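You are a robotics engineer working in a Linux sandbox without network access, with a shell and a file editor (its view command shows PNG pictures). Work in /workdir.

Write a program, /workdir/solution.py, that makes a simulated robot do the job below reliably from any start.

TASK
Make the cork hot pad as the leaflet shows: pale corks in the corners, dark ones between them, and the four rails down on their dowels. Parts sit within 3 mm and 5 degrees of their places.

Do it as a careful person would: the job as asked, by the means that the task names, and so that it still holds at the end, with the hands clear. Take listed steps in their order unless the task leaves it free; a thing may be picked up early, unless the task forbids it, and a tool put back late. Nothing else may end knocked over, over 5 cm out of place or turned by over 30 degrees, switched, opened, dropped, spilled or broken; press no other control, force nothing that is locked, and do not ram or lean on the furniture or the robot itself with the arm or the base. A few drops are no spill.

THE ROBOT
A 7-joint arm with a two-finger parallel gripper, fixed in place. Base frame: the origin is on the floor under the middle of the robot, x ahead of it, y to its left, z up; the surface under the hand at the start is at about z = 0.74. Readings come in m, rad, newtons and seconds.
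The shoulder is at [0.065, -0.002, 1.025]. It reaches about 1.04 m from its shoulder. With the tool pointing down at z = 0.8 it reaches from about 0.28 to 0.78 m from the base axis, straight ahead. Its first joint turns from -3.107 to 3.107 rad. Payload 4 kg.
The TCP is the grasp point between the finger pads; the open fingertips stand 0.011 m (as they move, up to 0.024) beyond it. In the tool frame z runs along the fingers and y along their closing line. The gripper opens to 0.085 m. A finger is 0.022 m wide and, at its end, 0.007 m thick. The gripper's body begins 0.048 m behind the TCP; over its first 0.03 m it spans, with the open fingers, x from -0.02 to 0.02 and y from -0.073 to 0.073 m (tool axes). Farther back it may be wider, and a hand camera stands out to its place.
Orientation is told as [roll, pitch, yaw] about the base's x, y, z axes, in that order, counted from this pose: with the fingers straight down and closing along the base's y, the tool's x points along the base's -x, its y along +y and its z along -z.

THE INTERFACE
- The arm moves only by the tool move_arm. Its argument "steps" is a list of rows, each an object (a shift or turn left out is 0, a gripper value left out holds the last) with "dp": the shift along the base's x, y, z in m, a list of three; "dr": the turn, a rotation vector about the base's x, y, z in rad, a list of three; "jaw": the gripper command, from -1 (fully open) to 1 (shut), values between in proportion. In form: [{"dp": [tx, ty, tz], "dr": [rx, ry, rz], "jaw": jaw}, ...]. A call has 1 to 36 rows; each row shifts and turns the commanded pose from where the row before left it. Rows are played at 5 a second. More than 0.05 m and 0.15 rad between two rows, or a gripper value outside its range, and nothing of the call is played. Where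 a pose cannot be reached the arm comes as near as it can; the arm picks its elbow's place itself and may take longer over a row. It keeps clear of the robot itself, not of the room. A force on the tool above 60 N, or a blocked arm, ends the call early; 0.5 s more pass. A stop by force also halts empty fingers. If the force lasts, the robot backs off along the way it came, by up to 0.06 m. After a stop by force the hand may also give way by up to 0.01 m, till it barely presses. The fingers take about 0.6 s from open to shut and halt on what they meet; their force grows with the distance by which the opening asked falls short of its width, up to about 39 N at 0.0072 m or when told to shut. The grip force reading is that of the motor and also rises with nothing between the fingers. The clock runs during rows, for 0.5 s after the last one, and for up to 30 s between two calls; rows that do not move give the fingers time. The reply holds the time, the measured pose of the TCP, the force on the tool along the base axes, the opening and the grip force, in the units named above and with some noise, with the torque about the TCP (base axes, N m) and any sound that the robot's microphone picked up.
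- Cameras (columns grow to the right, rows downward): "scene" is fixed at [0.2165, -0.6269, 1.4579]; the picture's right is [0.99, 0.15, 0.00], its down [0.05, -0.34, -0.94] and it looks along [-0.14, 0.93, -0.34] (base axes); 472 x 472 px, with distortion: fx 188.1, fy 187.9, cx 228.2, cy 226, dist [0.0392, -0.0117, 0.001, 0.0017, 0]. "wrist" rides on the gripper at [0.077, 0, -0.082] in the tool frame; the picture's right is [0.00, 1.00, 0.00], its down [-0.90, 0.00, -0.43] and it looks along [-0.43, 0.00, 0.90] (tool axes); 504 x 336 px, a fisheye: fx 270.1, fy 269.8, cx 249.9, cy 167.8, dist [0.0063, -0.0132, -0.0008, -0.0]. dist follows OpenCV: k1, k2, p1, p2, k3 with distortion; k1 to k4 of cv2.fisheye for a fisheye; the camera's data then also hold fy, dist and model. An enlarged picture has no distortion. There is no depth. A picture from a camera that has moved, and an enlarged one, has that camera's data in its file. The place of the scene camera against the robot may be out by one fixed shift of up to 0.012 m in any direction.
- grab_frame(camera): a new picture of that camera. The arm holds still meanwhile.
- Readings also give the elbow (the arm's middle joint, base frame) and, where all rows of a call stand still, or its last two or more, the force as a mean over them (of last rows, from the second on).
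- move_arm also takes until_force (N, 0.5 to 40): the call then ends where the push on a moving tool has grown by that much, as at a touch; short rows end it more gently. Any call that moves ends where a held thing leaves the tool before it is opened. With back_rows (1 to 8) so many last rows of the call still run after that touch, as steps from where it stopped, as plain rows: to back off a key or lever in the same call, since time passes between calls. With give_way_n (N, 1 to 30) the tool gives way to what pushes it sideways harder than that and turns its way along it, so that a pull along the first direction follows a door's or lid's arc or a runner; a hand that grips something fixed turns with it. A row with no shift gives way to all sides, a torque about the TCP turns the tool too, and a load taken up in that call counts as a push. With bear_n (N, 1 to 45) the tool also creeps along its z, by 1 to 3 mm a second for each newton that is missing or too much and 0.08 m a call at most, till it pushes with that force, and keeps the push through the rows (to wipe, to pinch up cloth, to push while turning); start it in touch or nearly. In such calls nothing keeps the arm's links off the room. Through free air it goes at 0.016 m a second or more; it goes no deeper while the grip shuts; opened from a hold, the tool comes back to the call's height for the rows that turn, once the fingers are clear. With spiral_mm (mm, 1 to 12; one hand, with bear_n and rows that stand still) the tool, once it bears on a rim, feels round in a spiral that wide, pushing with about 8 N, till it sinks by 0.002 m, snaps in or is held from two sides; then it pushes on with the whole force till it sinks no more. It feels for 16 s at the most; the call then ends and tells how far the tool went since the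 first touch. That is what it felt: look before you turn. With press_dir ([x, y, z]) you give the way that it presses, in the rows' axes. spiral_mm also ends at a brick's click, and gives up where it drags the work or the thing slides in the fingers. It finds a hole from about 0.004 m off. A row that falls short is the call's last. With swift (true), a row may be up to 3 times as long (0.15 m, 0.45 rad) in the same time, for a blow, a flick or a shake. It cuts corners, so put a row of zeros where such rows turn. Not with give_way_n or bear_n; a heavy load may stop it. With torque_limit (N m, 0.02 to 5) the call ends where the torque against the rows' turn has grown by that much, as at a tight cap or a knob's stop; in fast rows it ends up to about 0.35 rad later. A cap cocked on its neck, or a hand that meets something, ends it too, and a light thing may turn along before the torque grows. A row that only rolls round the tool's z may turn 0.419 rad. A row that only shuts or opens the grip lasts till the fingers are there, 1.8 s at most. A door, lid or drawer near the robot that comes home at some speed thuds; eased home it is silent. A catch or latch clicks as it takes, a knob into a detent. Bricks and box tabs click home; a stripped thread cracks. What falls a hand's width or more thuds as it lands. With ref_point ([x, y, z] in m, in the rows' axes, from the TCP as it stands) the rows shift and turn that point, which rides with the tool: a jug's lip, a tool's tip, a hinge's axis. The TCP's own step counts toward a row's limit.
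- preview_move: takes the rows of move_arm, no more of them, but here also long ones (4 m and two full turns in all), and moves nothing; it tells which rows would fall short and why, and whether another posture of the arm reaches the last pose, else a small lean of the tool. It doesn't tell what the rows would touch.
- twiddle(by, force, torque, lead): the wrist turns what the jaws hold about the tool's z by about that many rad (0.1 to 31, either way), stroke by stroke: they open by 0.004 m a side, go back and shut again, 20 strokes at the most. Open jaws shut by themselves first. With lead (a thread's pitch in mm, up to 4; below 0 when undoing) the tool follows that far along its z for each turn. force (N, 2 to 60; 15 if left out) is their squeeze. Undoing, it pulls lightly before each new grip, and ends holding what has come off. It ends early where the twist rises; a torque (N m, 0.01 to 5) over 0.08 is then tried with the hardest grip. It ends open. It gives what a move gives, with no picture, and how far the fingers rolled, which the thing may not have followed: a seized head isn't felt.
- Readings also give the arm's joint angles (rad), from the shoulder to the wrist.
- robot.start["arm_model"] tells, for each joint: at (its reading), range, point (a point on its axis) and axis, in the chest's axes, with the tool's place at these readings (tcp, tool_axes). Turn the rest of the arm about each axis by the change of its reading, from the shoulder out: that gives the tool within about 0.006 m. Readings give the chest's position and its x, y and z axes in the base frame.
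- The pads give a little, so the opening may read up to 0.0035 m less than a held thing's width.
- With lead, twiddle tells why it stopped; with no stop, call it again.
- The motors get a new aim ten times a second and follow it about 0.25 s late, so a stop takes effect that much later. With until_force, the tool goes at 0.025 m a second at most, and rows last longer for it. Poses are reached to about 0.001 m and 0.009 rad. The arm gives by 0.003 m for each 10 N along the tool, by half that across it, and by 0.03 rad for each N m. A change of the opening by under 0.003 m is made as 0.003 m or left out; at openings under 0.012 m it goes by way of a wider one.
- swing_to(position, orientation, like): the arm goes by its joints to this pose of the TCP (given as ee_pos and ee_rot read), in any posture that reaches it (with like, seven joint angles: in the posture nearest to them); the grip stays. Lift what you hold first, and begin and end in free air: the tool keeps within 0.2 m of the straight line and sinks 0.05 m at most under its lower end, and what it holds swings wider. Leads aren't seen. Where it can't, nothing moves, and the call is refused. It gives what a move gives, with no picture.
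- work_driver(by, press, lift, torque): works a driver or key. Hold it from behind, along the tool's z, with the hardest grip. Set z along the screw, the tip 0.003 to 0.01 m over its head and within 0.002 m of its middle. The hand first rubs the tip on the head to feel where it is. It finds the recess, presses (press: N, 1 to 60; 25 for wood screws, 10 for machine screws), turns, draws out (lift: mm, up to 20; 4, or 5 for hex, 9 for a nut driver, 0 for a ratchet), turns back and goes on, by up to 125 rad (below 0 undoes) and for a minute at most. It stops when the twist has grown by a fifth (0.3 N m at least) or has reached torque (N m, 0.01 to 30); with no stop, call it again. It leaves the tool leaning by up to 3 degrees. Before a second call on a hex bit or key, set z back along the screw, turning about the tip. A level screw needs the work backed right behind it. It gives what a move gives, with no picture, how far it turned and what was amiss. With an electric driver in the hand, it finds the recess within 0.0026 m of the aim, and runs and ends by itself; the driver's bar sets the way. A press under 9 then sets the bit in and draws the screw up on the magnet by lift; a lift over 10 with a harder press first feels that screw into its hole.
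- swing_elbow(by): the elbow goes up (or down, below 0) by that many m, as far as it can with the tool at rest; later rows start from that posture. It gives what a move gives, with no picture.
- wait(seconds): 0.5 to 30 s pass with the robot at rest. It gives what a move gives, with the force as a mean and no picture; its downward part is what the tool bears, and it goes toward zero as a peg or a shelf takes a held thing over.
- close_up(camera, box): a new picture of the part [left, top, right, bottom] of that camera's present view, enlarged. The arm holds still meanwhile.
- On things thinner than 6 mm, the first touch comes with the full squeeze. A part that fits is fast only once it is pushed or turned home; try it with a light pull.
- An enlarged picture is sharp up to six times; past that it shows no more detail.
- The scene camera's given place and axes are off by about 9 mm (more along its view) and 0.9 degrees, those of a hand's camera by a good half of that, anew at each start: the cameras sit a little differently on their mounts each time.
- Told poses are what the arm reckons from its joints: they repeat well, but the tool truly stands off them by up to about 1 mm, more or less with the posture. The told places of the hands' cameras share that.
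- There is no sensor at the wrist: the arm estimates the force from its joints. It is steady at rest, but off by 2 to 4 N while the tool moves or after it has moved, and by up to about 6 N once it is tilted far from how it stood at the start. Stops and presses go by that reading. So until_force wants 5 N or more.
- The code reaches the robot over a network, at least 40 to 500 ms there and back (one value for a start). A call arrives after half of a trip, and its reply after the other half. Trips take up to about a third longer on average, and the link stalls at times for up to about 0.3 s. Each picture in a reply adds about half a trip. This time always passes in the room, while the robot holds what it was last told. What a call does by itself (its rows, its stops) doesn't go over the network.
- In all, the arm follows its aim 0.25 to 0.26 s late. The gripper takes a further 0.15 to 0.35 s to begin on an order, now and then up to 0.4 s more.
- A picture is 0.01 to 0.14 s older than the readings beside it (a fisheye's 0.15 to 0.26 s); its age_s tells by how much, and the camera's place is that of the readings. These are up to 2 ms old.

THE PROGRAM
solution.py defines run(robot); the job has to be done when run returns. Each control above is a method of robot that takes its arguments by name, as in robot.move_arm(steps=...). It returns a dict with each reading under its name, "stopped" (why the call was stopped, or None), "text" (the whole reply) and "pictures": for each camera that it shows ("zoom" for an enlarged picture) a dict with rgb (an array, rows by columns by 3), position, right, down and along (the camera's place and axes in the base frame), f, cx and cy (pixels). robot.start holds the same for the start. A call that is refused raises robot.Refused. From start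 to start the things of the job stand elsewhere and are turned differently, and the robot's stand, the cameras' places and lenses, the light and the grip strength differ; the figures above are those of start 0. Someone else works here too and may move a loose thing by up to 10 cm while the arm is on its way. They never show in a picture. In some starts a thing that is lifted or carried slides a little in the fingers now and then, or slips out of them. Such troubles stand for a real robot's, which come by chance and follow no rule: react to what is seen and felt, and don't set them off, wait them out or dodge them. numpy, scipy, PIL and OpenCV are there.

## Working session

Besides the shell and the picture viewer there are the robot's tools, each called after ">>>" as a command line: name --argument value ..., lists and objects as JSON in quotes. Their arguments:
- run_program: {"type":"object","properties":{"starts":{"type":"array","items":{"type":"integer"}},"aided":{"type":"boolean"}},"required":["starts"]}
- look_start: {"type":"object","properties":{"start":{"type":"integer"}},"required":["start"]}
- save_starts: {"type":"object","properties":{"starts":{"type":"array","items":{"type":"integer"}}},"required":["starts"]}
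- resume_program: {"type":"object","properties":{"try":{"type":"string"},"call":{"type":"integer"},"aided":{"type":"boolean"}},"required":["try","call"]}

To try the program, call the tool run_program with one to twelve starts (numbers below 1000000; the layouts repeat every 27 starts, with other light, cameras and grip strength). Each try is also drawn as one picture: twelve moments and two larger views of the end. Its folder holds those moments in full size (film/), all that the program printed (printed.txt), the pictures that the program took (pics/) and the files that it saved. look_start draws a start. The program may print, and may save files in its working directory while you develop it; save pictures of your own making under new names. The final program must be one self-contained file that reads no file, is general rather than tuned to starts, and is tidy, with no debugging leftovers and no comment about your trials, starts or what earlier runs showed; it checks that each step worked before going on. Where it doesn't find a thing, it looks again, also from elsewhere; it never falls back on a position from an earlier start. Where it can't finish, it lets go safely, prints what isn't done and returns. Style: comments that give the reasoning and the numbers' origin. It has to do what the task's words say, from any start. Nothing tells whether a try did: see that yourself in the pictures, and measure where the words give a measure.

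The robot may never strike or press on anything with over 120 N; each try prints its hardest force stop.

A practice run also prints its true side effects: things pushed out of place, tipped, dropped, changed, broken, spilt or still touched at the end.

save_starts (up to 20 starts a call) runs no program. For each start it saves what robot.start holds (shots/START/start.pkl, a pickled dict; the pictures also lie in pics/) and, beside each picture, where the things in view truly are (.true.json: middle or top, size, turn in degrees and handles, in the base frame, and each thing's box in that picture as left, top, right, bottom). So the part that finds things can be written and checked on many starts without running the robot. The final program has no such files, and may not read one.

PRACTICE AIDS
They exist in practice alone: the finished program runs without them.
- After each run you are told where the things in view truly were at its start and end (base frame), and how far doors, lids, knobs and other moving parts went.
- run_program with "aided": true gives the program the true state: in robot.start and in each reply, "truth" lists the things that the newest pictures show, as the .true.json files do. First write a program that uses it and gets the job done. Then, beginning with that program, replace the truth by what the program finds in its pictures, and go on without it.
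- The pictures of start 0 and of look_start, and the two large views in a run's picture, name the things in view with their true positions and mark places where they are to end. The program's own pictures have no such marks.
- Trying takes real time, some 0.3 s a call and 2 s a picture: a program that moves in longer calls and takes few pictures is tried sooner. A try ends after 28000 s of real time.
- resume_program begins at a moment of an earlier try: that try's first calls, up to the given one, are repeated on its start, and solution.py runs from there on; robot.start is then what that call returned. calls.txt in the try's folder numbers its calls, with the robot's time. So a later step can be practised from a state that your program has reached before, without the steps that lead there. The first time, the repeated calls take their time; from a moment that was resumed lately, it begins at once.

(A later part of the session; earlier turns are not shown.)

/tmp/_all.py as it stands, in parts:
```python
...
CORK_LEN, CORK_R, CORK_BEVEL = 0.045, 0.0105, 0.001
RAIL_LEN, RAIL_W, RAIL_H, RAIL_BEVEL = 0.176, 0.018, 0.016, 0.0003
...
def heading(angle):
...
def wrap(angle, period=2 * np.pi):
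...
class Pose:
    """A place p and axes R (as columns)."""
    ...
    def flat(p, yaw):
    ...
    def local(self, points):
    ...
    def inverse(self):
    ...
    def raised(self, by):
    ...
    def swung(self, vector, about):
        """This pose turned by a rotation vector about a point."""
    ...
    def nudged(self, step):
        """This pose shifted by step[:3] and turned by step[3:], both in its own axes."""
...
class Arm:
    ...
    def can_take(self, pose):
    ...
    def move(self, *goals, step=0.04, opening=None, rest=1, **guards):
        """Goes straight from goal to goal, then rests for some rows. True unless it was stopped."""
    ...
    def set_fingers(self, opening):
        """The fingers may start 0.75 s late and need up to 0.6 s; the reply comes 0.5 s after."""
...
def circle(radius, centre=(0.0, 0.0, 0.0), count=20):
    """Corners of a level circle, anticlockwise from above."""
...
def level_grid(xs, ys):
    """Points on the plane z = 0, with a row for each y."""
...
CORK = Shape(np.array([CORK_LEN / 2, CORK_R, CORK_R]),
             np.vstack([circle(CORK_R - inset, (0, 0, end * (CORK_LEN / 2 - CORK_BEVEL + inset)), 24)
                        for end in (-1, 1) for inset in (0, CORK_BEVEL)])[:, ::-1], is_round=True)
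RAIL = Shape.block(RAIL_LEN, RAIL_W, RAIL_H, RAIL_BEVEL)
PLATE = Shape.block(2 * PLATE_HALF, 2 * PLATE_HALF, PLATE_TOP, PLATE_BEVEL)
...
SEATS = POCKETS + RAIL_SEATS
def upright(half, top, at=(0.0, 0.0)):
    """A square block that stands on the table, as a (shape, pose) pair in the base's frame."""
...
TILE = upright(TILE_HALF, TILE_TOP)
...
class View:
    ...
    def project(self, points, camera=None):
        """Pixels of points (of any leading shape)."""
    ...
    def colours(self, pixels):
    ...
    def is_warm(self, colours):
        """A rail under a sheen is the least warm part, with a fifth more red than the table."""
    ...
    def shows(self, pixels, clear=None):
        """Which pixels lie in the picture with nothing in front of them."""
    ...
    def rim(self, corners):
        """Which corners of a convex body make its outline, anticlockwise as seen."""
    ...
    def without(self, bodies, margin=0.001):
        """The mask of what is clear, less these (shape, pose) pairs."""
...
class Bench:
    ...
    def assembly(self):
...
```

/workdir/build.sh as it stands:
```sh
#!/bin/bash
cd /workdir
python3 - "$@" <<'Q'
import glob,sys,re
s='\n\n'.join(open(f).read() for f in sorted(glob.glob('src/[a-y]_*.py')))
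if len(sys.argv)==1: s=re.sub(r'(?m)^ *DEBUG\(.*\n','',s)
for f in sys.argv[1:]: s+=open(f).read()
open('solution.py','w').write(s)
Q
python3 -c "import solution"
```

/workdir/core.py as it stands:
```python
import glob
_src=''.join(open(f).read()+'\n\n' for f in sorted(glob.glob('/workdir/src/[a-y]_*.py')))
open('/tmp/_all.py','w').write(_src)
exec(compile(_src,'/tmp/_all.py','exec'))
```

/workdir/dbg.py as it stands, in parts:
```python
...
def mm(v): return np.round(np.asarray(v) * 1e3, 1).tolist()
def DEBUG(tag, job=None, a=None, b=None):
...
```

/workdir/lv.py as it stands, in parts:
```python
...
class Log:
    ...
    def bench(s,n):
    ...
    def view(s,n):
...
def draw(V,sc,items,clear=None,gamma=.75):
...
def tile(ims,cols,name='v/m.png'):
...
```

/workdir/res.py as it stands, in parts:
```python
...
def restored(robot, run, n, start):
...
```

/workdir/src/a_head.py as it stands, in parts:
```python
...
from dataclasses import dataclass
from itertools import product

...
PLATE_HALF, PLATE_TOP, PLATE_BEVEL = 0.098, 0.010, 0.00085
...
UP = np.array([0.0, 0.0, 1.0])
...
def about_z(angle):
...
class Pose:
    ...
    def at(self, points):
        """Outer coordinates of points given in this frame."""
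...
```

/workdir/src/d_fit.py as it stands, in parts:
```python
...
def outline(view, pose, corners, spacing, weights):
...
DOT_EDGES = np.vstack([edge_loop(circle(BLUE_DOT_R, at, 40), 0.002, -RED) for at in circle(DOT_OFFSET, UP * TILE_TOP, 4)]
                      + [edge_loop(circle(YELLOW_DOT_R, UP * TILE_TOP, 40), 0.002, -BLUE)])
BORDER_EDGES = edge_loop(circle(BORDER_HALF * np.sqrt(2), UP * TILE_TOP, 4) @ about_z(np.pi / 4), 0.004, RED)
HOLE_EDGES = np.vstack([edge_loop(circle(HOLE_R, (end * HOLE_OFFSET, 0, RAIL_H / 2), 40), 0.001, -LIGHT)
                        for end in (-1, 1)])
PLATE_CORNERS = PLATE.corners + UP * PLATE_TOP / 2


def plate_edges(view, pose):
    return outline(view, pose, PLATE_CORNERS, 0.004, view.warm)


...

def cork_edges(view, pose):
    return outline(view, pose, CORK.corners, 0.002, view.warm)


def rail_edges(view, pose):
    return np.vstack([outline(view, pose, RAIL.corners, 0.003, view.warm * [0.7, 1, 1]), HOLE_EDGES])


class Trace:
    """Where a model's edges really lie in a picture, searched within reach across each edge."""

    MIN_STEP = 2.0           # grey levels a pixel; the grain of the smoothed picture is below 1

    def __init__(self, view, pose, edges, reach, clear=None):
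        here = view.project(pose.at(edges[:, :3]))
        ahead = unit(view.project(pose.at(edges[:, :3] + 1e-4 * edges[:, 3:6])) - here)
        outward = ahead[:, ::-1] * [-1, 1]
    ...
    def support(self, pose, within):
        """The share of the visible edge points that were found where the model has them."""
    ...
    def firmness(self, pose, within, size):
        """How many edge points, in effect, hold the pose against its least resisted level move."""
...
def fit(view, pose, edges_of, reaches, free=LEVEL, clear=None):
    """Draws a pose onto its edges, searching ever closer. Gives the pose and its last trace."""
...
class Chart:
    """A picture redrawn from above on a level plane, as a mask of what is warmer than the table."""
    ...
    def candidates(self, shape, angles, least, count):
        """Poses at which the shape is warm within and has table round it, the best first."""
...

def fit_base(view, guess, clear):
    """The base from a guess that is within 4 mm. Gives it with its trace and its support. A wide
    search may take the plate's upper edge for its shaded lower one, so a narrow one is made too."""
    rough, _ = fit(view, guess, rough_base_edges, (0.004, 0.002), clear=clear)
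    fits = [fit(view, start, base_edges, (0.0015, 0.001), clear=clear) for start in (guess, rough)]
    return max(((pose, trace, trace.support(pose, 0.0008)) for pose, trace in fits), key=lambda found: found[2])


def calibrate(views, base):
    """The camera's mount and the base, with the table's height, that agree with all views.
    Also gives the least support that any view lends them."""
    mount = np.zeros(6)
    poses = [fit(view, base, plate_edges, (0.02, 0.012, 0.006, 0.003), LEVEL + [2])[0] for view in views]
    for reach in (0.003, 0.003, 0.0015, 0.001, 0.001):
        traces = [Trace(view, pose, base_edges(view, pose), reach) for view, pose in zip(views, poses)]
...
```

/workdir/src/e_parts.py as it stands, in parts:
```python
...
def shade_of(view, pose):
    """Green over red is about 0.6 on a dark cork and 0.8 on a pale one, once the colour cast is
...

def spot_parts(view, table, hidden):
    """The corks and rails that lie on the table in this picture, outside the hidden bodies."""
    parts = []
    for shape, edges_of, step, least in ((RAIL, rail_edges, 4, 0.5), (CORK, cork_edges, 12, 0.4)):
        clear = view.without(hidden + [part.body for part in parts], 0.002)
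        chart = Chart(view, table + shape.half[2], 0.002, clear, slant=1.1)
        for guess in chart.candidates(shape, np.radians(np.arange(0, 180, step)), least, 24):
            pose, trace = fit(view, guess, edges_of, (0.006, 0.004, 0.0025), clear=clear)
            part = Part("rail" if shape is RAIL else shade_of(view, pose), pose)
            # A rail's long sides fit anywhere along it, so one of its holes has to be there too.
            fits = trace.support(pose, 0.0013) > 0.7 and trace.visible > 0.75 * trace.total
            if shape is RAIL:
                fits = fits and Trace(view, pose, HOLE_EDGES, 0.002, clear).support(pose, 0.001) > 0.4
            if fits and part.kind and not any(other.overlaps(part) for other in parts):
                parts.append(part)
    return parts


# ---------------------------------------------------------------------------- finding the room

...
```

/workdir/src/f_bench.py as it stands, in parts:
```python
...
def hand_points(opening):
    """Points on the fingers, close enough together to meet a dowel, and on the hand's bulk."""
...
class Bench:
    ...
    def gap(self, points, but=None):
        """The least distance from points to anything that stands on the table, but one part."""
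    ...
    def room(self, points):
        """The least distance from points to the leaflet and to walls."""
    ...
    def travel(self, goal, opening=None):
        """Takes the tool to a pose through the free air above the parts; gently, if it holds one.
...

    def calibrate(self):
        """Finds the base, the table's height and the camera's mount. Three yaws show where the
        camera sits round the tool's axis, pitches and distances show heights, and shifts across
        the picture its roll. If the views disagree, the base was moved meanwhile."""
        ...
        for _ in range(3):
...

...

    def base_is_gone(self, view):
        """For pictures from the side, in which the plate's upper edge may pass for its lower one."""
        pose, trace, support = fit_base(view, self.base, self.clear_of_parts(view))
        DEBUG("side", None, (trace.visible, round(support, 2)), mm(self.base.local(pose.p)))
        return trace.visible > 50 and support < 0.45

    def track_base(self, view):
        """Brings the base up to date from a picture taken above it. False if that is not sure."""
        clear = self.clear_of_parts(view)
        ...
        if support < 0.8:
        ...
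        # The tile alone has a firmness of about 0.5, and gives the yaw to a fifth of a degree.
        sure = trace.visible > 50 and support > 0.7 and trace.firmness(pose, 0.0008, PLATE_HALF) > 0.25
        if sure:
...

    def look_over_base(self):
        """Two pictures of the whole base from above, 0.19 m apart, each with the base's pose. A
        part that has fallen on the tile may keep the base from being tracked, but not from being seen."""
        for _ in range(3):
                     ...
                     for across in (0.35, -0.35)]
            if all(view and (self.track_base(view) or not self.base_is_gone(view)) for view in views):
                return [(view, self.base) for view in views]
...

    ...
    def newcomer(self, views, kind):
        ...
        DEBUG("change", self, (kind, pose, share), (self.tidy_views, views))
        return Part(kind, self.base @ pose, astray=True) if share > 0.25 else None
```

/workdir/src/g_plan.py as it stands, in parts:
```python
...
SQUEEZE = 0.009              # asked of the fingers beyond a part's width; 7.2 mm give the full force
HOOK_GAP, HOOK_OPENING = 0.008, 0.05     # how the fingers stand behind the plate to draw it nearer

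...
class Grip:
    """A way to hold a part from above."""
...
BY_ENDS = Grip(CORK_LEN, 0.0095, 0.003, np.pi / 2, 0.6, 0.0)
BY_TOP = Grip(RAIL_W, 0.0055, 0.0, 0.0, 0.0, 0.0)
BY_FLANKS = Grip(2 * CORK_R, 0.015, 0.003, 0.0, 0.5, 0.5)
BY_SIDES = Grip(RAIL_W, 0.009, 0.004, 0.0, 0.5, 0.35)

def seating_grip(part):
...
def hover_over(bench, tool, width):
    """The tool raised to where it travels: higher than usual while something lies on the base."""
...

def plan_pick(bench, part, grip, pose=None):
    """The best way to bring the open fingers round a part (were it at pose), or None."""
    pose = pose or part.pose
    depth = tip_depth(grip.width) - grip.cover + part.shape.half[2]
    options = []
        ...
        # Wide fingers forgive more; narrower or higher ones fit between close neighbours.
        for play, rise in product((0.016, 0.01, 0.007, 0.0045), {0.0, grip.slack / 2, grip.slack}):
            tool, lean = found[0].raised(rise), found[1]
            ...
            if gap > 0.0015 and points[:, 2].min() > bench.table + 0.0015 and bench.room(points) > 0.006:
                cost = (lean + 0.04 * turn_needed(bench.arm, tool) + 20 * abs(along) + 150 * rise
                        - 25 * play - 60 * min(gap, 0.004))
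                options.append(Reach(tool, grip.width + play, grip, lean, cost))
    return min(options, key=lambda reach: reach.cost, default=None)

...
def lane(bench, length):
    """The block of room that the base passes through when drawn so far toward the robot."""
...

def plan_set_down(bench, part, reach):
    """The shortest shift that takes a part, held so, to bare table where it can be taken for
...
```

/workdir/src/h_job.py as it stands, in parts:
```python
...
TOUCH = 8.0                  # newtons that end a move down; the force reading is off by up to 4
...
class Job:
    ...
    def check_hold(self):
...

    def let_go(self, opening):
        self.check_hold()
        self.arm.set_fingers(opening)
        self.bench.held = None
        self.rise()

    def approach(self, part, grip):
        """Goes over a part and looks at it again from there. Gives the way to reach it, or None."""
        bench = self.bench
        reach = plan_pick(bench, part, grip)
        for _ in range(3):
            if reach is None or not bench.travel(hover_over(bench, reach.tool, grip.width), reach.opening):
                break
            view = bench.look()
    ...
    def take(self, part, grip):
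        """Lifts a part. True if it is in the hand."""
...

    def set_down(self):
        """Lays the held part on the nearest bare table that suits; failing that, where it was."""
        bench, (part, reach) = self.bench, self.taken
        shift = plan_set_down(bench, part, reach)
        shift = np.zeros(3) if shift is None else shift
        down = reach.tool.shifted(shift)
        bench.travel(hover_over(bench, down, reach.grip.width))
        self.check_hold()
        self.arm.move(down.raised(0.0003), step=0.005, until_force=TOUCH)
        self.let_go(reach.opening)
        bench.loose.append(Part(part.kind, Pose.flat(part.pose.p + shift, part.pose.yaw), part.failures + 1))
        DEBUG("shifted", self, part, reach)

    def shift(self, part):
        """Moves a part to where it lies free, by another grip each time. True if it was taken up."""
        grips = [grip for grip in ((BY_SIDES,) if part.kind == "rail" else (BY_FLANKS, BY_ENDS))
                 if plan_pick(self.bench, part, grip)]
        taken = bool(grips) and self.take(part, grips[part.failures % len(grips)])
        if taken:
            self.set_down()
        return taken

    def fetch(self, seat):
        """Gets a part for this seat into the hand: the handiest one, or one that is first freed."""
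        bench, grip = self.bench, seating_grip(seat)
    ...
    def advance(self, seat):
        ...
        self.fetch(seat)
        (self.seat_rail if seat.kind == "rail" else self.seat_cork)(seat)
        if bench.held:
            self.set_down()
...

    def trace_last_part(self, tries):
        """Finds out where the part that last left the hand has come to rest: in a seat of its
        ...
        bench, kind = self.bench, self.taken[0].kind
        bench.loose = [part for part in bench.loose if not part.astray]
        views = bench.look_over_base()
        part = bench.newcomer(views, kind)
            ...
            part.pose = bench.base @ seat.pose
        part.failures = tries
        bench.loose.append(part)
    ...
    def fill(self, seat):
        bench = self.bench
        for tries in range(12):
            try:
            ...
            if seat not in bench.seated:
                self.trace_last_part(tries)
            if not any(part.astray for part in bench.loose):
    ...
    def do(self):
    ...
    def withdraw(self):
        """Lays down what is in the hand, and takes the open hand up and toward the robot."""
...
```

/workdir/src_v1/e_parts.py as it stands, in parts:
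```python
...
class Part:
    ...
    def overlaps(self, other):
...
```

```bash
cd /workdir; python3 - <<'Q'
p='src/d_fit.py'; s=open(p).read()
old=s[s.index('def plate_edges('):s.index('def cork_edges(')]
new='''def plate_edges(view, pose, plate=PLATE_CORNERS):
    return outline(view, pose, plate, 0.004, view.warm)


def base_edges(view, pose, plate=PLATE_CORNERS, border=BORDER_EDGES):
    return np.vstack([plate_edges(view, pose, plate), DOT_EDGES, border])


'''
s=s.replace(old,new)
s=s.replace('''PLATE_CORNERS = PLATE.corners + UP * PLATE_TOP / 2
''','''PLATE_CORNERS = PLATE.corners + UP * PLATE_TOP / 2
PLATE_FACE = circle((PLATE_HALF - PLATE_BEVEL / 2) * np.sqrt(2), UP * (PLATE_TOP - PLATE_BEVEL / 2), 4) @ about_z(np.pi / 4)
''')
old=s[s.index('def fit_base('):s.index('def calibrate(')]
new='''def fit_base(view, guess, clear):
    """The base from a guess that is within 4 mm. Gives it with its trace and its support. Where
    the plate's side is in sight, its lower edge stands out if it is lit and its upper edge if not,
    so both are tried; in doubt, the one nearer to the guess wins."""
    fits = []
    for plate in (PLATE_CORNERS, PLATE_FACE):
        # A wide search would mix the tile's printed border up with the tile's own rim.
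        pose, _ = fit(view, guess, partial(base_edges, plate=plate, border=BORDER_EDGES[:0]), (0.004, 0.002), clear=clear)
        pose, trace = fit(view, pose, partial(base_edges, plate=plate), (0.0015, 0.001), clear=clear)
        fits.append((pose, trace, trace.support(pose, 0.0008)))
    return max(fits, key=lambda found: found[2] - 50 * np.linalg.norm(found[0].p - guess.p))


'''
s=s.replace(old,new); open(p,'w').write(s)
p='src/a_head.py'; s=open(p).read()
s=s.replace('from itertools import product','from functools import partial\nfrom itertools import product'); open(p,'w').write(s)

p='src/f_bench.py'; s=open(p).read()
old=s[s.index('    def base_is_gone('):s.index('    def track_base(')]
new='''    def base_is_gone(self, view):
        """True if a picture, from however far aside, shows bare table in the plate's place."""
        pixels = view.project(self.base.at(circle(PLATE_HALF - 0.012, UP * PLATE_TOP, 40)))
        shown = view.shows(pixels, view.without([(TILE[0], self.base @ TILE[1])]))
        DEBUG("side", None, shown.sum(), (shown & ~view.is_warm(view.colours(pixels))).sum())
        return (shown & ~view.is_warm(view.colours(pixels))).sum() > 4

'''
s=s.replace(old,new)
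s=s.replace('def track_base(self, view):','def track_base(self, view, least=0.7):').replace('support > 0.7 and trace.firmness','support > least and trace.firmness')
s=s.replace('''each with the base's pose. A
        part that has fallen on the tile may keep the base from being tracked, but not from being seen."""''','''each with the base's pose.
        Half of its edges have to fit: a part that has fallen on the tile hides up to a third."""''')
s=s.replace('if all(view and (self.track_base(view) or not self.base_is_gone(view)) for view in views):','if all(view and self.track_base(view, 0.5) for view in views):')
open(p,'w').write(s)
Q
awk '($1>=458 && $1<=481) || ($1>=815 && $1<=840) || ($1>=873 && $1<=915)' runs/020_start64/log.txt | grep -vE " track | side |misfit" | cut -c1-170; python3 t27.py 020_start64:168,227,458,481,769,815,829,895
```

```text
458 t745.9 change dark 0.88 [-10.4, -69.7, 27.9] 104 -19
463 t760.1 stop move_arm stopped in row 5: the held thing left the tool; the commanded pose is now the measured one
463 t760.1 gripped dark [-10.4, -69.7, 27.9] w 45.0 lean 0.0 play 16.0 open 37.7 F [ 1.67 -3.64  6.6 ] err [0.5, 0.7, 1.1]
464 t762.1 take failed dark [-10.4, -69.7, 27.9] w 45.0 lean 0.0 play 16.0 open 61.6 F [ 0.82 -2.47  3.45] err [0.7, 0.7, 0.1]
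469 t768.8 change dark 0.86 [-11.0, -63.7, 26.6] 102 -16
474 t782.2 gripped dark [-11.0, -63.7, 26.6] w 45.0 lean 0.0 play 16.0 open 45.6 F [ 1.91 -3.43  4.12] err [-0.9, -0.3, 1.3]
475 t783.0 stop move_arm stopped in row 3: the held thing left the tool; the commanded pose is now the measured one
476 t783.0 lost None [-11.0, -63.5, 79.1] 36.4
481 t789.5 change dark 0.86 [-11.7, -61.5, 26.4] 99 -14
815 t1340.4 change rail 0.87 [-89.1, -30.2, 34.9] 1 14
820 t1353.9 gripped rail [-89.1, -30.2, 34.9] w 18.0 lean 0.0 play 16.0 open 18.1 F [-0.54  0.09  4.99] err [0.2, 1.2, 2.8]
823 t1361.1 stop move_arm stopped in row 15: the held thing left the tool; the commanded pose is now the measured one
824 t1361.1 lost None [-176.1, -57.9, 49.9] 6.4
829 t1368.2 change rail 0.95 [-159.3, -47.4, 23.8] 4 10
834 t1382.0 gripped rail [-159.3, -47.4, 23.8] w 18.0 lean 0.0 play 16.0 open 9.7 F [ 0.34 -1.87  6.27] err [-0.1, 1.0, 2.2]
835 t1384.0 take failed rail [-159.3, -47.4, 23.8] w 18.0 lean 0.0 play 16.0 open 33.6 F [ 0.42 -1.44  3.07] err [-0.2, 1.1, 0.4]
840 t1391.3 change rail 0.95 [-159.5, -43.7, 23.8] 3 10
873 t1461.9 change rail 0.94 [-158.5, -37.9, 24.1] 3 10
878 t1477.4 stop move_arm stopped in row 5: the held thing left the tool; the commanded pose is now the measured one
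878 t1477.4 gripped rail [-158.5, -37.9, 24.1] w 18.0 lean 0.0 play 16.0 open 8.8 F [-0.45 -4.44  6.57] err [0.1, -0.4, 2.1]
879 t1479.4 take failed rail [-158.5, -37.9, 24.1] w 18.0 lean 0.0 play 16.0 open 33.6 F [-0.45 -4.46  3.75] err [0.1, -0.4, 2.1]
884 t1486.5 change rail 0.95 [-159.5, -39.0, 23.7] 5 10
889 t1500.7 gripped rail [-159.5, -39.0, 23.7] w 18.0 lean 0.0 play 16.0 open 9.2 F [ 0.66 -3.52  4.39] err [0.8, 0.7, 2.4]
890 t1502.7 take failed rail [-159.5, -39.0, 23.7] w 18.0 lean 0.0 play 16.0 open 34.4 F [ 0.87 -3.69  3.08] err [0.5, 0.1, 1.0]
895 t1510.0 change rail 0.94 [-161.8, -37.2, 19.1] 4 7
900 t1524.6 gripped rail [-161.8, -37.2, 19.1] w 18.0 lean 0.0 play 16.0 open 16.0 F [-0.36 -1.4   2.28] err [-0.3, 0.2, 0.7]
903 t1531.4 stop move_arm stopped in row 17: the force on the tool changed by as much as was asked; the commanded pose now lies on the row's line, as far along as the too
905 t1534.7 shifted rail [-161.8, -37.2, 19.1] w 18.0 lean 0.0 play 16.0 open 34.0 F [ 0.7 -1.7  2.4] err [-9.2, 20.2, 41.4]
909 t1540.5 change rail -0.09 [-8.2, 113.6, 29.3] 77 -14
020_start64 168 pale 0.85 [53.1, 64.8, 22.3] err [-9.0, -1.7, -4.6] yaw -4 tilt -5/90
020_start64 227 pale 0.91 [52.0, 64.3, 20.5] err [-3.4, 2.3, -6.4] yaw 4 tilt 0/46
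020_start64 458 dark 0.88 [-10.4, -69.7, 27.9] no truth
020_start64 481 dark 0.86 [-11.7, -61.5, 26.4] no truth
020_start64 769 rail 0.0 None 
020_start64 815 rail 0.87 [-89.1, -30.2, 34.9] err [-7.0, -3.2, 1.0] yaw -3 tilt 14/52
020_start64 829 rail 0.95 [-159.3, -47.4, 23.8] err [9.1, 1.4, 8.9] yaw 1 tilt 10/90
020_start64 895 rail 0.94 [-161.8, -37.2, 19.1] err [6.9, 0.4, 3.2] yaw 1 tilt 7/90
```

View /workdir/v/m.png

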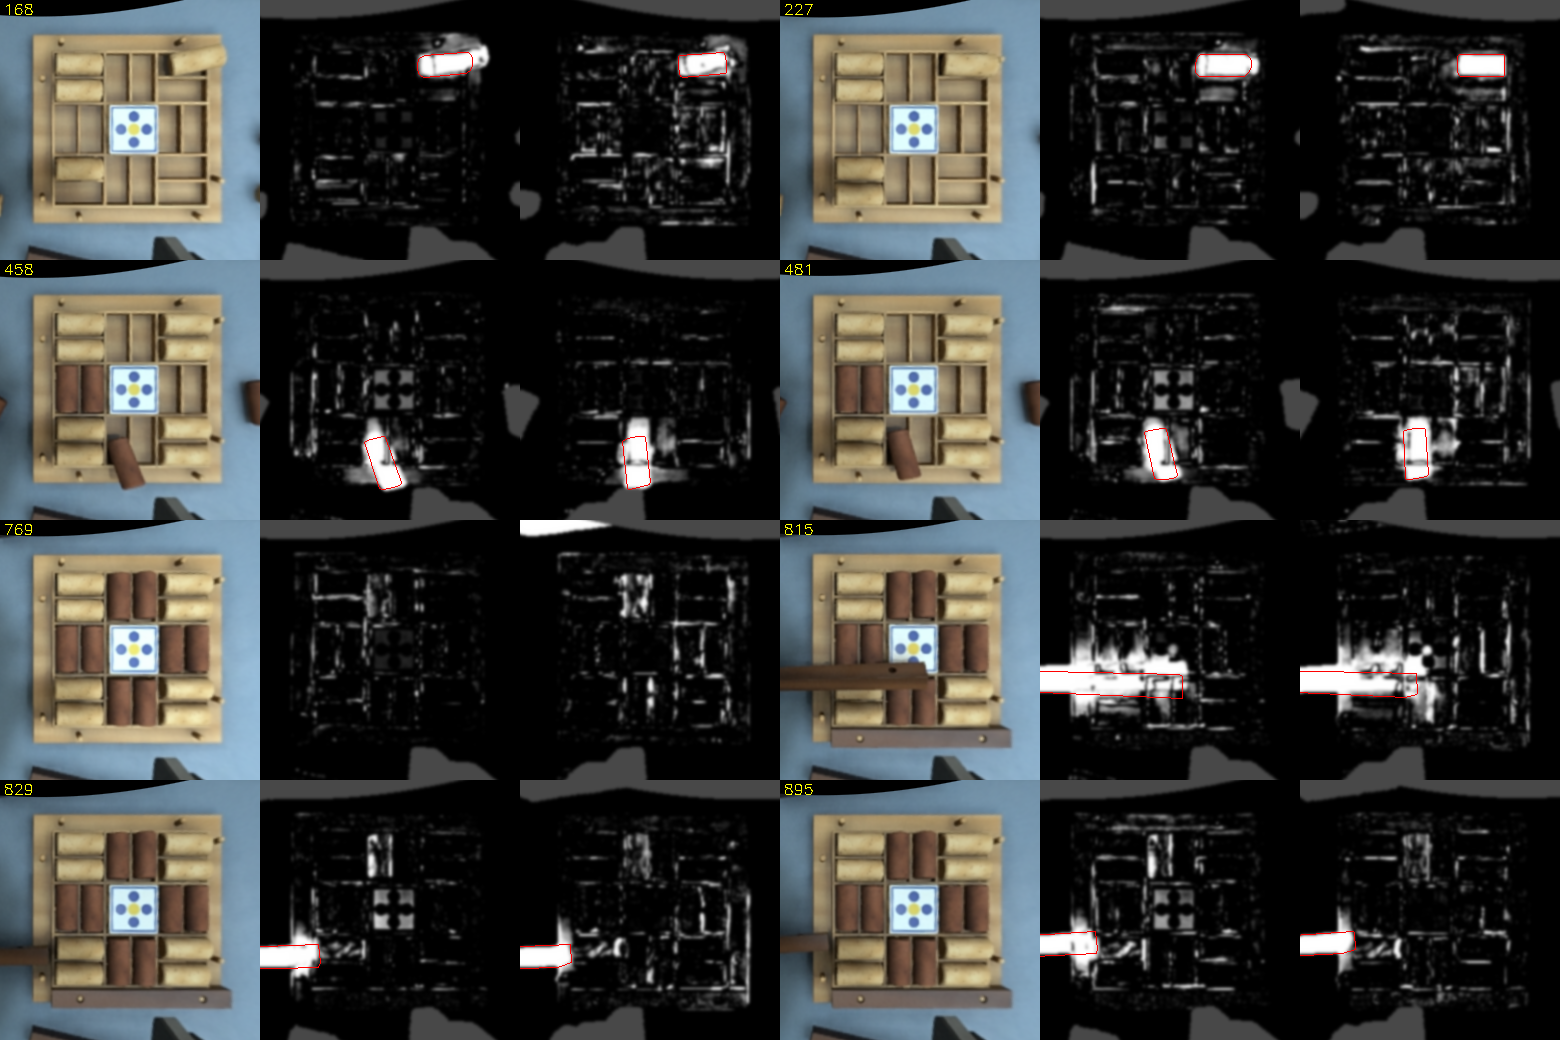

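```bash
cd /workdir; for d in runs/01[0-9]* runs/02*; do [ -f $d/log.txt ] && echo "$(basename $d) rail: $(grep 'gripped rail' $d/log.txt | sed -E 's/.* open ([0-9.]+).*/\1/' | tr '\n' ' ') cork: $(grep -E 'gripped (pale|dark).* w 45' $d/log.txt | sed -E 's/.* open ([0-9.]+).*/\1/' | sort -n | sed -n '1p;$p' | tr '\n' ' ')"; done | grep -v "rail:  cork"
```

```text
011_start4 rail: 18.1 18.1 18.1 18.1  cork: 44.8 45.1 
013_start15 rail: 18.0 18.0 18.0 18.0 18.0 18.0 18.0 18.0  cork: 44.8 44.8 
013_start3 rail: 18.0 18.0 18.0 18.0  cork: 44.9 45.1 
013_start6 rail: 17.9 17.9 17.9 17.9 17.9 17.9 17.9  cork: 44.9 45.2 
015_start15 rail: 18.0 18.0 18.0 18.0 18.0  cork: 44.8 45.2 
015_start6 rail: 17.9 17.9 17.9 17.9 17.9  cork: 44.9 45.2 
016_start55 rail: 18.0 18.0 18.0 18.0  cork: 44.9 44.9 
016_start59 rail: 18.1 18.1 18.1 18.1 18.1  cork: 44.8 45.1 
016_start63 rail: 17.9 17.9 17.9 17.9  cork: 44.8 45.1 
016_start64 rail: 18.1 18.1 18.1 18.1 18.1 18.1 18.1  cork: 44.8 45.2 
016_start65 rail: 18.0 18.0 18.0 18.0 18.0 18.0  cork: 44.6 45.4 
020_start64 rail: 18.8 18.1 18.1 18.1 18.1 9.7 9.2 8.8 8.8 8.8 9.2 16.0 18.1 18.1  cork: 37.7 46.8 
```

```bash
cd /workdir; python3 - <<'Q'
p='src/d_fit.py'; s=open(p).read()
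old=s[s.index('def rail_edges('):s.index('class Trace:')]
new='''def rail_edges(view, pose):
    return np.vstack([outline(view, pose, RAIL.corners, 0.003, view.warm * [0.7, 1, 1]), HOLE_EDGES])


def toppled_rail_edges(view, pose):
    """A rail on its side is higher than wide, and shows no holes from above."""
    corners = RAIL.corners[:, [0, 2, 1]] + UP * (RAIL_W - RAIL_H) / 2
    return outline(view, pose, corners, 0.003, view.warm * [0.7, 1, 1])


'''
s=s.replace(old,new); open(p,'w').write(s)

p='src/e_parts.py'; s=open(p).read()
old=s[s.index('def spot_parts('):s.index('# ---------------------------------------------------------------------------- finding the room')]
new='''def fit_part(view, guess, edges_of, clear):
    """The pose near a guess, with its trace; the trace is None unless most edges are there."""
    pose, trace = fit(view, guess, edges_of, (0.006, 0.004, 0.0025), clear=clear)
    return pose, trace if trace.support(pose, 0.0013) > 0.7 and trace.visible > 0.75 * trace.total else None


def confirm_cork(view, guess, clear):
    pose, trace = fit_part(view, guess, cork_edges, clear)
    shade = trace and shade_of(view, pose)
    return shade and Part(shade, pose)


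def confirm_rail(view, guess, clear):
    """A rail's long sides fit anywhere along it, so a hole has to be there too, or both ends,
    which have six edge points each."""
    pose, trace = fit_part(view, guess, rail_edges, clear)
    if trace and Trace(view, pose, HOLE_EDGES, 0.002, clear).support(pose, 0.001) > 0.4:
        return Part("rail", pose)
    pose, trace = fit_part(view, guess, toppled_rail_edges, clear)
    return Part("rail", pose) if trace and trace.firmness(pose, 0.0013, RAIL_LEN / 2) > 8 else None


def spot_parts(view, table, hidden):
    """The corks and rails that lie on the table in this picture, outside the hidden bodies."""
    parts = []
    for shape, confirm, step, least in ((RAIL, confirm_rail, 4, 0.5), (CORK, confirm_cork, 12, 0.4)):
        clear = view.without(hidden + [part.body for part in parts], 0.002)
        chart = Chart(view, table + shape.half[2], 0.002, clear, slant=1.1)
        for guess in chart.candidates(shape, np.radians(np.arange(0, 180, step)), least, 24):
            part = confirm(view, guess, clear)
            if part and not any(other.overlaps(part) for other in parts):
                parts.append(part)
    return parts


'''
s=s.replace(old,new); open(p,'w').write(s)

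p='src/f_bench.py'; s=open(p).read()
s=s.replace('''        return Part(kind, self.base @ pose, astray=True) if share > 0.25 else None''','''        return Part(kind, self.base @ pose, astray=True) if share > 0.45 else None''')
open(p,'w').write(s)

p='src/g_plan.py'; s=open(p).read()
s=s.replace('''BY_FLANKS = Grip(2 * CORK_R, 0.015, 0.003, 0.0, 0.5, 0.5)
BY_SIDES = Grip(RAIL_W, 0.009, 0.004, 0.0, 0.5, 0.35)''','''BY_FLANKS = Grip(2 * CORK_R, 0.018, 0.006, 0.0, 0.5, 0.5)
BY_SIDES = Grip(RAIL_W, 0.017, 0.012, 0.0, 0.5, 0.35)''')
s=s.replace('''        for play, rise in product((0.016, 0.01, 0.007, 0.0045), {0.0, grip.slack / 2, grip.slack}):''','''        for play, rise in product((0.016, 0.01, 0.007, 0.0045), np.arange(0, grip.slack + 1e-6, 0.0015)):''')
s=s.replace('''20 * abs(along) + 150 * rise
''','''20 * abs(along)
                        + 0.45 * (rise / max(grip.slack, 0.001)) ** 2
''').replace('''** 2
                        - 25 * play''','''** 2 - 25 * play''')
s=s.replace('''HOOK_GAP,''','''RIGHTING = np.radians(53)    # a rail on its side falls onto its underside once it leans by over 42 degrees
HOOK_GAP,''',1)
old=s[s.index('def plan_set_down('):]
new='''def plan_set_down(bench, near, opening, toppled):
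    """The tool's pose and the held part's at the nearest bare table where that can be taken for
    seating, or None. The lane in front of the base stays free. A toppled rail is laid down
    crosswise to the arm and leaning toward the robot, so that it falls upright."""
    arm, held, (shape, pose) = bench.arm, bench.held, lane(bench, 0.05)
    ticks = np.arange(-0.4, 0.401, 0.015)
    spots = level_grid(ticks, ticks).reshape(-1, 3) + [*near.p[:2], bench.table + held.shape.half[2]]
    hand = hand_points(opening)
    for spot in sorted(spots, key=lambda spot: np.linalg.norm(spot - near.p)):
        azimuth, distance = arm.azimuth(spot), np.linalg.norm((spot - arm.shoulder)[:2])
        part = Part(held.kind, Pose.flat(spot, near.yaw + toppled * wrap(azimuth + np.pi / 2 - near.yaw, np.pi)))
        spine = part.spine()
        if (distance > 0.67 or any(border.local(spine)[:, 0].min() < 0.05 for border in bench.borders)
                or shape.distance(pose.local(spine)).min() < 0.03 or bench.room(spine) < 0.04 or bench.gap(spine) < 0.038):
            continue
        tool = (part.pose @ held.pose.inverse()).swung(toppled * RIGHTING * np.cross(heading(azimuth), UP), spot)
        tool = tool.raised(bench.table - tool.at(held.pose.at(held.shape.corners))[:, 2].min())
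        if (arm.can_take(tool) and bench.gap(tool.at(hand)) > 0.005 and bench.room(tool.at(hand)) > 0.01
                and plan_pick(bench, part, seating_grip(part))):
            return tool, part.pose
    return None
'''
s=s.replace(old,new)
s=s.replace('''def plan_pick(bench, part, grip, pose=None):
    """The best way to bring the open fingers round a part (were it at pose), or None."""
    pose = pose or part.pose
''','''def plan_pick(bench, part, grip):
    """The best way to bring the open fingers round a part, or None."""
    pose = part.pose
''')
open(p,'w').write(s)

p='src/h_job.py'; s=open(p).read()
old=s[s.index('    def let_go('):s.index('    def approach(')]
new='''    def let_go(self, opening):
        """Draws the fingers back along their length first, so that a leaning one lifts nothing."""
        self.check_hold()
        self.arm.set_fingers(opening)
        self.bench.held = None
        back = self.arm.aim.nudged([0, 0, -0.02, 0, 0, 0])
        self.arm.move(back, hover_over(self.bench, back, opening), step=0.015, rest=0)

    def holds_toppled_rail(self):
        """On its side a rail is 2 mm narrower, and the opening repeats to 0.2 mm."""
        return self.taken[1].grip is BY_TOP and self.arm.opening < (RAIL_W + RAIL_H) / 2

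'''
s=s.replace(old,new)
old=s[s.index('    def set_down('):s.index('    def fetch(')]
new='''    def set_down(self):
        """Lays the held part on the nearest bare table that suits; failing that, where it was."""
        bench, (part, reach), toppled = self.bench, self.taken, self.holds_toppled_rail()
        opening = RAIL_W + 0.002 if toppled else reach.opening
        tool, pose = plan_set_down(bench, part.pose, opening, toppled) or (reach.tool, part.pose)
        bench.travel(hover_over(bench, tool, reach.grip.width))
        self.check_hold()
        self.arm.move(tool.raised(0.0003), step=0.005, until_force=TOUCH)
        DEBUG("laid", None, mm(self.arm.pose.p - tool.p), (toppled, self.arm.force))
        self.let_go(opening)
        bench.loose.append(Part(part.kind, pose, part.failures + 1))
        DEBUG("shifted", self, part, reach)

    def shift(self, part):
        """Moves a part to where it lies free. True if it was taken up. A cork's flanks forgive
        more than its ends, which are only tried now and then, or if nothing else will do."""
        grips = [grip for grip in ((BY_SIDES,) if part.kind == "rail" else (BY_FLANKS, BY_FLANKS, BY_ENDS))
                 if plan_pick(self.bench, part, grip)]
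        taken = bool(grips) and self.take(part, grips[part.failures % len(grips)])
        if taken:
            self.set_down()
        return taken

'''
s=s.replace(old,new)
s=s.replace('''        (self.seat_rail if seat.kind == "rail" else self.seat_cork)(seat)
        if bench.held:''','''        if not self.holds_toppled_rail():
            (self.seat_rail if seat.kind == "rail" else self.seat_cork)(seat)
        if bench.held:''')
s=s.replace('''    def trace_last_part(self, tries):''','''    def trace_last_part(self):''')
s=s.replace('''        bench.loose = [part for part in bench.loose if not part.astray]
        views''','''        failures = max([part.failures + 1 for part in bench.loose if part.astray], default=0)
        bench.loose = [part for part in bench.loose if not part.astray]
        views''')
s=s.replace('part.failures = tries','part.failures = failures').replace('for tries in range(12):','for _ in range(14):').replace('self.trace_last_part(tries)','self.trace_last_part()')
open(p,'w').write(s)
Q
grep -n "cost = (lean" -A3 src/g_plan.py
cat > x8.py <<'Q'
def _run(robot):
    job, L = restored(robot, '020_start64', 909, 64); B = job.bench
    B.loose = []
    B.tidy_views = B.look_over_base()
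    job.fill(next(s for s in SEATS if s not in B.seated))
    job.withdraw()
Q
./build.sh dbg.py res.py x8.py; sed -n 909,912p runs/020_start64/calls.txt; awk '$1>909' runs/020_start64/log.txt | grep -c gripped
```

```text
84:                cost = (lean + 0.04 * turn_needed(bench.arm, tool) + 20 * abs(along)
85-                        + 0.45 * (rise / max(grip.slack, 0.001)) ** 2 - 25 * play - 60 * min(gap, 0.004))
86-                options.append(Reach(tool, grip.width + play, grip, lean, cost))
87-    return min(options, key=lambda reach: reach.cost, default=None)
909 1540.5 s grab_frame
910 1543.8 s move_arm
911 1543.9 s grab_frame
912 1545.9 s move_arm
2
```

>>> resume_program --try "020_start64" --call 909 --aided true

```text
start 64: the program ran to its end; ended at 1599 s after 41 calls; force stops 0; side effects: none; picture: runs/021_start64/film.png
truly, at the start (base frame, m): hot pad base middle [0.494, 0.326, 0.754], turned -42.0 degrees; frame rail middle [0.377, 0.223, 0.748], turned -55.0 degrees; frame rail middle [0.351, 0.143, 0.748], turned -37.0 degrees; frame rail middle [0.218, 0.606, 0.748], turned 32.0 degrees; frame rail middle [0.713, 0.091, 0.748], turned 31.0 degrees; pale wine cork middle [0.696, 0.268, 0.751], turned -92.0 degrees; pale wine cork middle [0.298, 0.397, 0.751], turned -41.0 degrees; pale wine cork middle [0.387, 0.599, 0.751], turned -57.0 degrees; pale wine cork middle [0.508, 0.012, 0.751], turned -31.0 degrees; pale wine cork middle [0.201, 0.336, 0.751], turned -13.0 degrees; pale wine cork middle [0.228, 0.257, 0.751], turned -37.0 degrees; pale wine cork middle [0.432, 0.478, 0.751], turned -52.0 degrees; pale wine cork middle [0.564, 0.162, 0.751], turned -64.0 degrees; dark wine cork middle [0.747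, 0.226, 0.751], turned -28.0 degrees; dark wine cork middle [0.347, 0.445, 0.751], turned -36.0 degrees; dark wine cork middle [0.169, 0.405, 0.751], turned -81.0 degrees
truly, at the end (base frame, m): hot pad base middle [0.491, 0.329, 0.754], turned -42.0 degrees; frame rail middle [0.377, 0.223, 0.748], turned -55.0 degrees; frame rail middle [0.544, 0.4, 0.758], turned -42.0 degrees; frame rail middle [0.33, 0.435, 0.749], turned -37.0 degrees; frame rail middle [0.439, 0.257, 0.758], turned -42.0 degrees; pale wine cork middle [0.556, 0.323, 0.761], turned -42.0 degrees; pale wine cork middle [0.505, 0.264, 0.761], turned -42.0 degrees; pale wine cork middle [0.478, 0.392, 0.761], turned -42.0 degrees; pale wine cork middle [0.573, 0.341, 0.761], turned -42.0 degrees; pale wine cork middle [0.486, 0.247, 0.761], turned -42.0 degrees; pale wine cork middle [0.427, 0.334, 0.761], turned -42.0 degrees; pale wine cork middle [0.496, 0.411, 0.761], turned -42.0 degrees; pale wine cork middle [0.409, 0.315, 0.761], turned -42.0 degrees; dark wine cork middle [0.536, 0.359, 0.761], turned 48.0 degrees; dark wine cork middle [0.52, 0.303, 0.761], turned 49.0 degrees; dark wine cork middle [0.448, 0.298, 0.761], turned -132.0 degrees
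```

```bash
cd /workdir; ls runs | tail -3; cut -c1-170 runs/021_start64/log.txt | grep -vE " track " | head -30
```

```text
020_start64
020_start89
021_start64
16 t1565.9 side 31 0
19 t1572.1 gripped rail [-49.6, 139.5, 8.0] w 18.0 lean 0.0 play 16.0 open 18.1 F [ 1.28 -1.24  4.  ] err [0.9, -0.1, -0.4]
20 t1572.1 mark 0.5 [0.1, 0.0, -0.0]
23 t1575.2 hover True [490.1, 329.1, 739.1] -41.51
25 t1576.9 slid 0.1
28 t1581.2 down [-9.0, 88.5, 18.0] tip 33.1 lean 0.0 err [0.5, 0.3, 1.1] F [ 0.57 -1.06  5.91] open 18.1
34 t1589.6 stop move_arm stopped in row 9: the force on the tool changed by as much as was asked; the commanded pose now lies on the row's line, as far along as the tool 
34 t1589.6 touched 0.0 8.0 F [ 0.3 -2.5  5.1]
```

```bash
cd /workdir; cat > x8.py <<'Q'
def _run(robot):
    job, L = restored(robot, '020_start64', 909, 64); B = job.bench
    B.loose = []
    B.tidy_views = B.look_over_base()
    for s in SEATS:
        if s not in B.seated: job.fill(s)
    job.withdraw()
Q
./build.sh dbg.py res.py x8.py
```

```text
(no output)
```

>>> resume_program --try "020_start64" --call 909 --aided true

```text
start 64: the program ran to its end; ended at 1697 s after 98 calls; force stops 0; side effects: none; picture: runs/022_start64/film.png
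truly, at the start (base frame, m): hot pad base middle [0.494, 0.326, 0.754], turned -42.0 degrees; frame rail middle [0.377, 0.223, 0.748], turned -55.0 degrees; frame rail middle [0.351, 0.143, 0.748], turned -37.0 degrees; frame rail middle [0.218, 0.606, 0.748], turned 32.0 degrees; frame rail middle [0.713, 0.091, 0.748], turned 31.0 degrees; pale wine cork middle [0.696, 0.268, 0.751], turned -92.0 degrees; pale wine cork middle [0.298, 0.397, 0.751], turned -41.0 degrees; pale wine cork middle [0.387, 0.599, 0.751], turned -57.0 degrees; pale wine cork middle [0.508, 0.012, 0.751], turned -31.0 degrees; pale wine cork middle [0.201, 0.336, 0.751], turned -13.0 degrees; pale wine cork middle [0.228, 0.257, 0.751], turned -37.0 degrees; pale wine cork middle [0.432, 0.478, 0.751], turned -52.0 degrees; pale wine cork middle [0.564, 0.162, 0.751], turned -64.0 degrees; dark wine cork middle [0.747, 0.226, 0.751], turned -28.0 degrees; dark wine cork middle [0.347, 0.445, 0.751], turned -36.0 degrees; dark wine cork middle [0.169, 0.405, 0.751], turned -81.0 degrees
truly, at the end (base frame, m): hot pad base middle [0.491, 0.329, 0.754], turned -42.0 degrees; frame rail middle [0.419, 0.381, 0.758], turned -131.0 degrees; frame rail middle [0.543, 0.401, 0.758], turned -42.0 degrees; frame rail middle [0.33, 0.435, 0.749], turned -37.0 degrees; frame rail middle [0.44, 0.257, 0.758], turned -42.0 degrees; pale wine cork middle [0.556, 0.324, 0.761], turned -42.0 degrees; pale wine cork middle [0.505, 0.265, 0.761], turned -42.0 degrees; pale wine cork middle [0.478, 0.392, 0.761], turned -42.0 degrees; pale wine cork middle [0.573, 0.342, 0.761], turned -42.0 degrees; pale wine cork middle [0.486, 0.247, 0.761], turned -42.0 degrees; pale wine cork middle [0.427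, 0.334, 0.761], turned -41.0 degrees; pale wine cork middle [0.496, 0.411, 0.761], turned -42.0 degrees; pale wine cork middle [0.409, 0.316, 0.761], turned -41.0 degrees; dark wine cork middle [0.536, 0.36, 0.761], turned 48.0 degrees; dark wine cork middle [0.52, 0.304, 0.761], turned 49.0 degrees; dark wine cork middle [0.448, 0.299, 0.761], turned -132.0 degrees
n fill
    self.advance(seat)
    ~~~~~~~~~~~~^^^^^^
  File "solution.py", line 1608, in advance
    self.fetch(seat)
    ~~~~~~~~~~^^^^^^
  File "solution.py", line 1432, in fetch
    raise Trouble(f"no {name_of(seat)} could be found and taken")
<run_path>.Trouble: no rail could be found and taken
```

```bash
cd /workdir; cat > t30.py <<'Q'
from lv import *
import sys
L=Log(sys.argv[1]); T=np.array(eval(sys.argv[2])); ims=[]
for n in sorted(L.pics):
    if n<int(sys.argv[3]): continue
    V=L.view(n); b=L.bench(n); d=np.linalg.norm((V.camera.p-T)[:2])/(V.camera.p[2]-T[2])
    if d>1: continue
    clear=V.without(b.assembly(),.002); ch=Chart(V,b.table+.008,.002,clear,slant=1.1)
    for g in ch.candidates(RAIL,np.radians(np.arange(0,180,4)),.3,24):
        if np.linalg.norm(g.p-T)<.04:
            p,t=fit(V,g,toppled_rail_edges,(0.006,0.004,0.0025),clear=clear)
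            print(n,round(d,2),mm(p.p-T),round(t.support(p,.0013),2),t.visible,t.total,round(t.firmness(p,.0013,RAIL_LEN/2),1))
            if len(ims)<4: ims.append(draw(V,1.6,[(V.project(p.at(toppled_rail_edges(V,p)[:,:3])),(0,0,255)),(t.pixels,(0,255,0))],clear))
            break
    else: print(n,round(d,2),'no candidate')
tile(ims,2)
Q
python3 t30.py 022_start64 "[0.33,0.435,0.749]" 75
```

```text
75 0.43 [-0.4, 0.2, -1.9] 0.67 139 139 14.1
77 0.27 [0.3, -0.1, -1.9] 0.94 89 139 5.5
86 0.75 [0.3, 0.4, -1.9] 0.98 139 140 15.9
88 0.66 [0.2, 0.0, -1.9] 1.0 104 140 9.1
94 0.93 [6.2, -5.8, -1.9] 0.81 120 139 0.8
96 0.4 [-0.8, 0.2, -1.9] 0.7 139 139 14.3
98 0.21 [-0.1, -0.2, -1.9] 0.56 86 139 4.4
```

View /workdir/v/m.png

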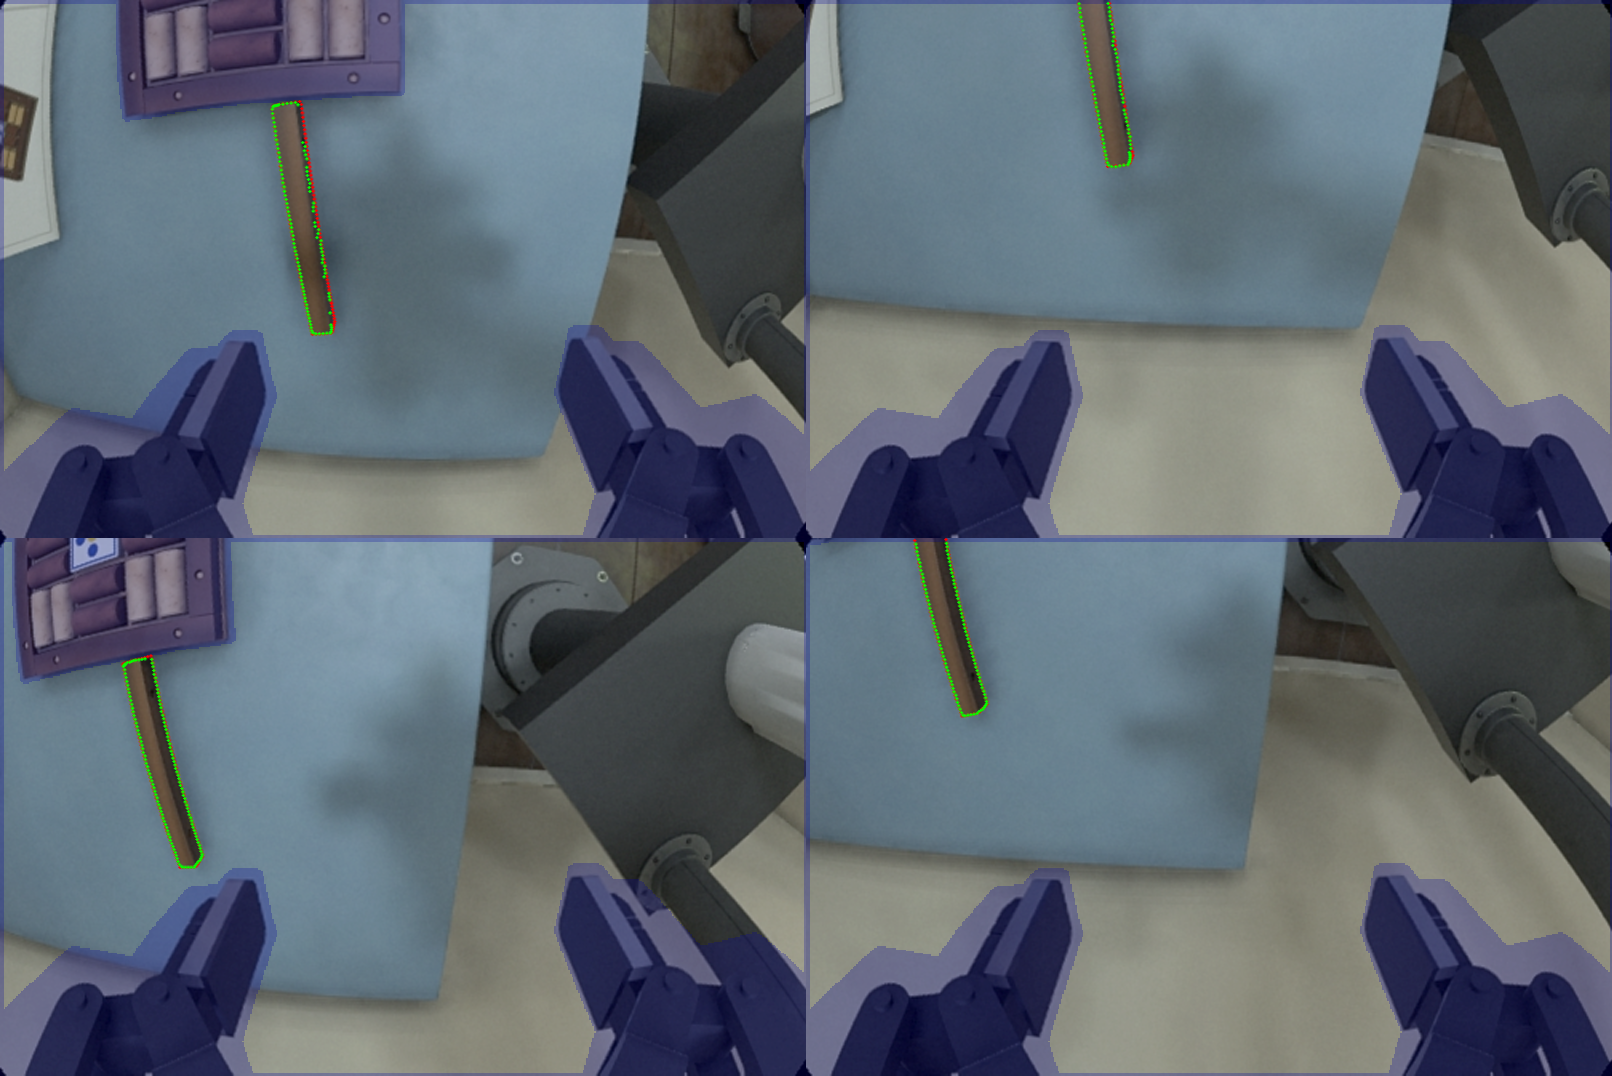

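```bash
cd /workdir; python3 - <<'Q'
from lv import *
L=Log('022_start64'); T=np.array([0.33,0.435,0.749])
for n in (75,86,88,96):
    V=L.view(n); b=L.bench(n); clear=V.without(b.assembly(),.002); ch=Chart(V,b.table+.008,.002,clear,slant=1.1)
    sc=[l for l in np.arange(.3,1,.05) if any(np.linalg.norm(g.p-T)<.04 for g in ch.candidates(RAIL,np.radians(np.arange(0,180,4)),l,24))]
    print(n,max(sc),[(p.kind,mm(p.pose.p-T)) for p in spot_parts(V,b.table,b.assembly())])
Q
awk '$1>70' runs/022_start64/log.txt | cut -c1-100 | head; sed -n 84,92p runs/022_start64/calls.txt
```

```text
75 0.8999999999999999 []
86 0.7 [('rail', [0.3, 0.4, -1.9])]
88 0.7499999999999999 [('dark', [-51.1, 38.8, 0.6])]
96 0.8999999999999999 []
98 t1697.3 Traceback (most recent call last):
  File "solution.py", line 1742, in run
    try: _run(Spy(robot))
         ~~~~^^^^^^^^^^^^
  File "solution.py", line 1766, in _run
    if s not in B.seated: job.fill(s)
                          ~~~~~~~~^^^
  File "solution.py", line 1644, in fill
    self.advance(seat)
    ~~~~~~~~~~~~^^^^^^
84 131.5 s move_arm
85 133.3 s move_arm
86 133.4 s grab_frame
87 134.2 s move_arm
88 136.0 s move_arm
89 136.1 s grab_frame
90 138.1 s move_arm
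91 138.2 s grab_frame
92 145.3 s move_arm
```

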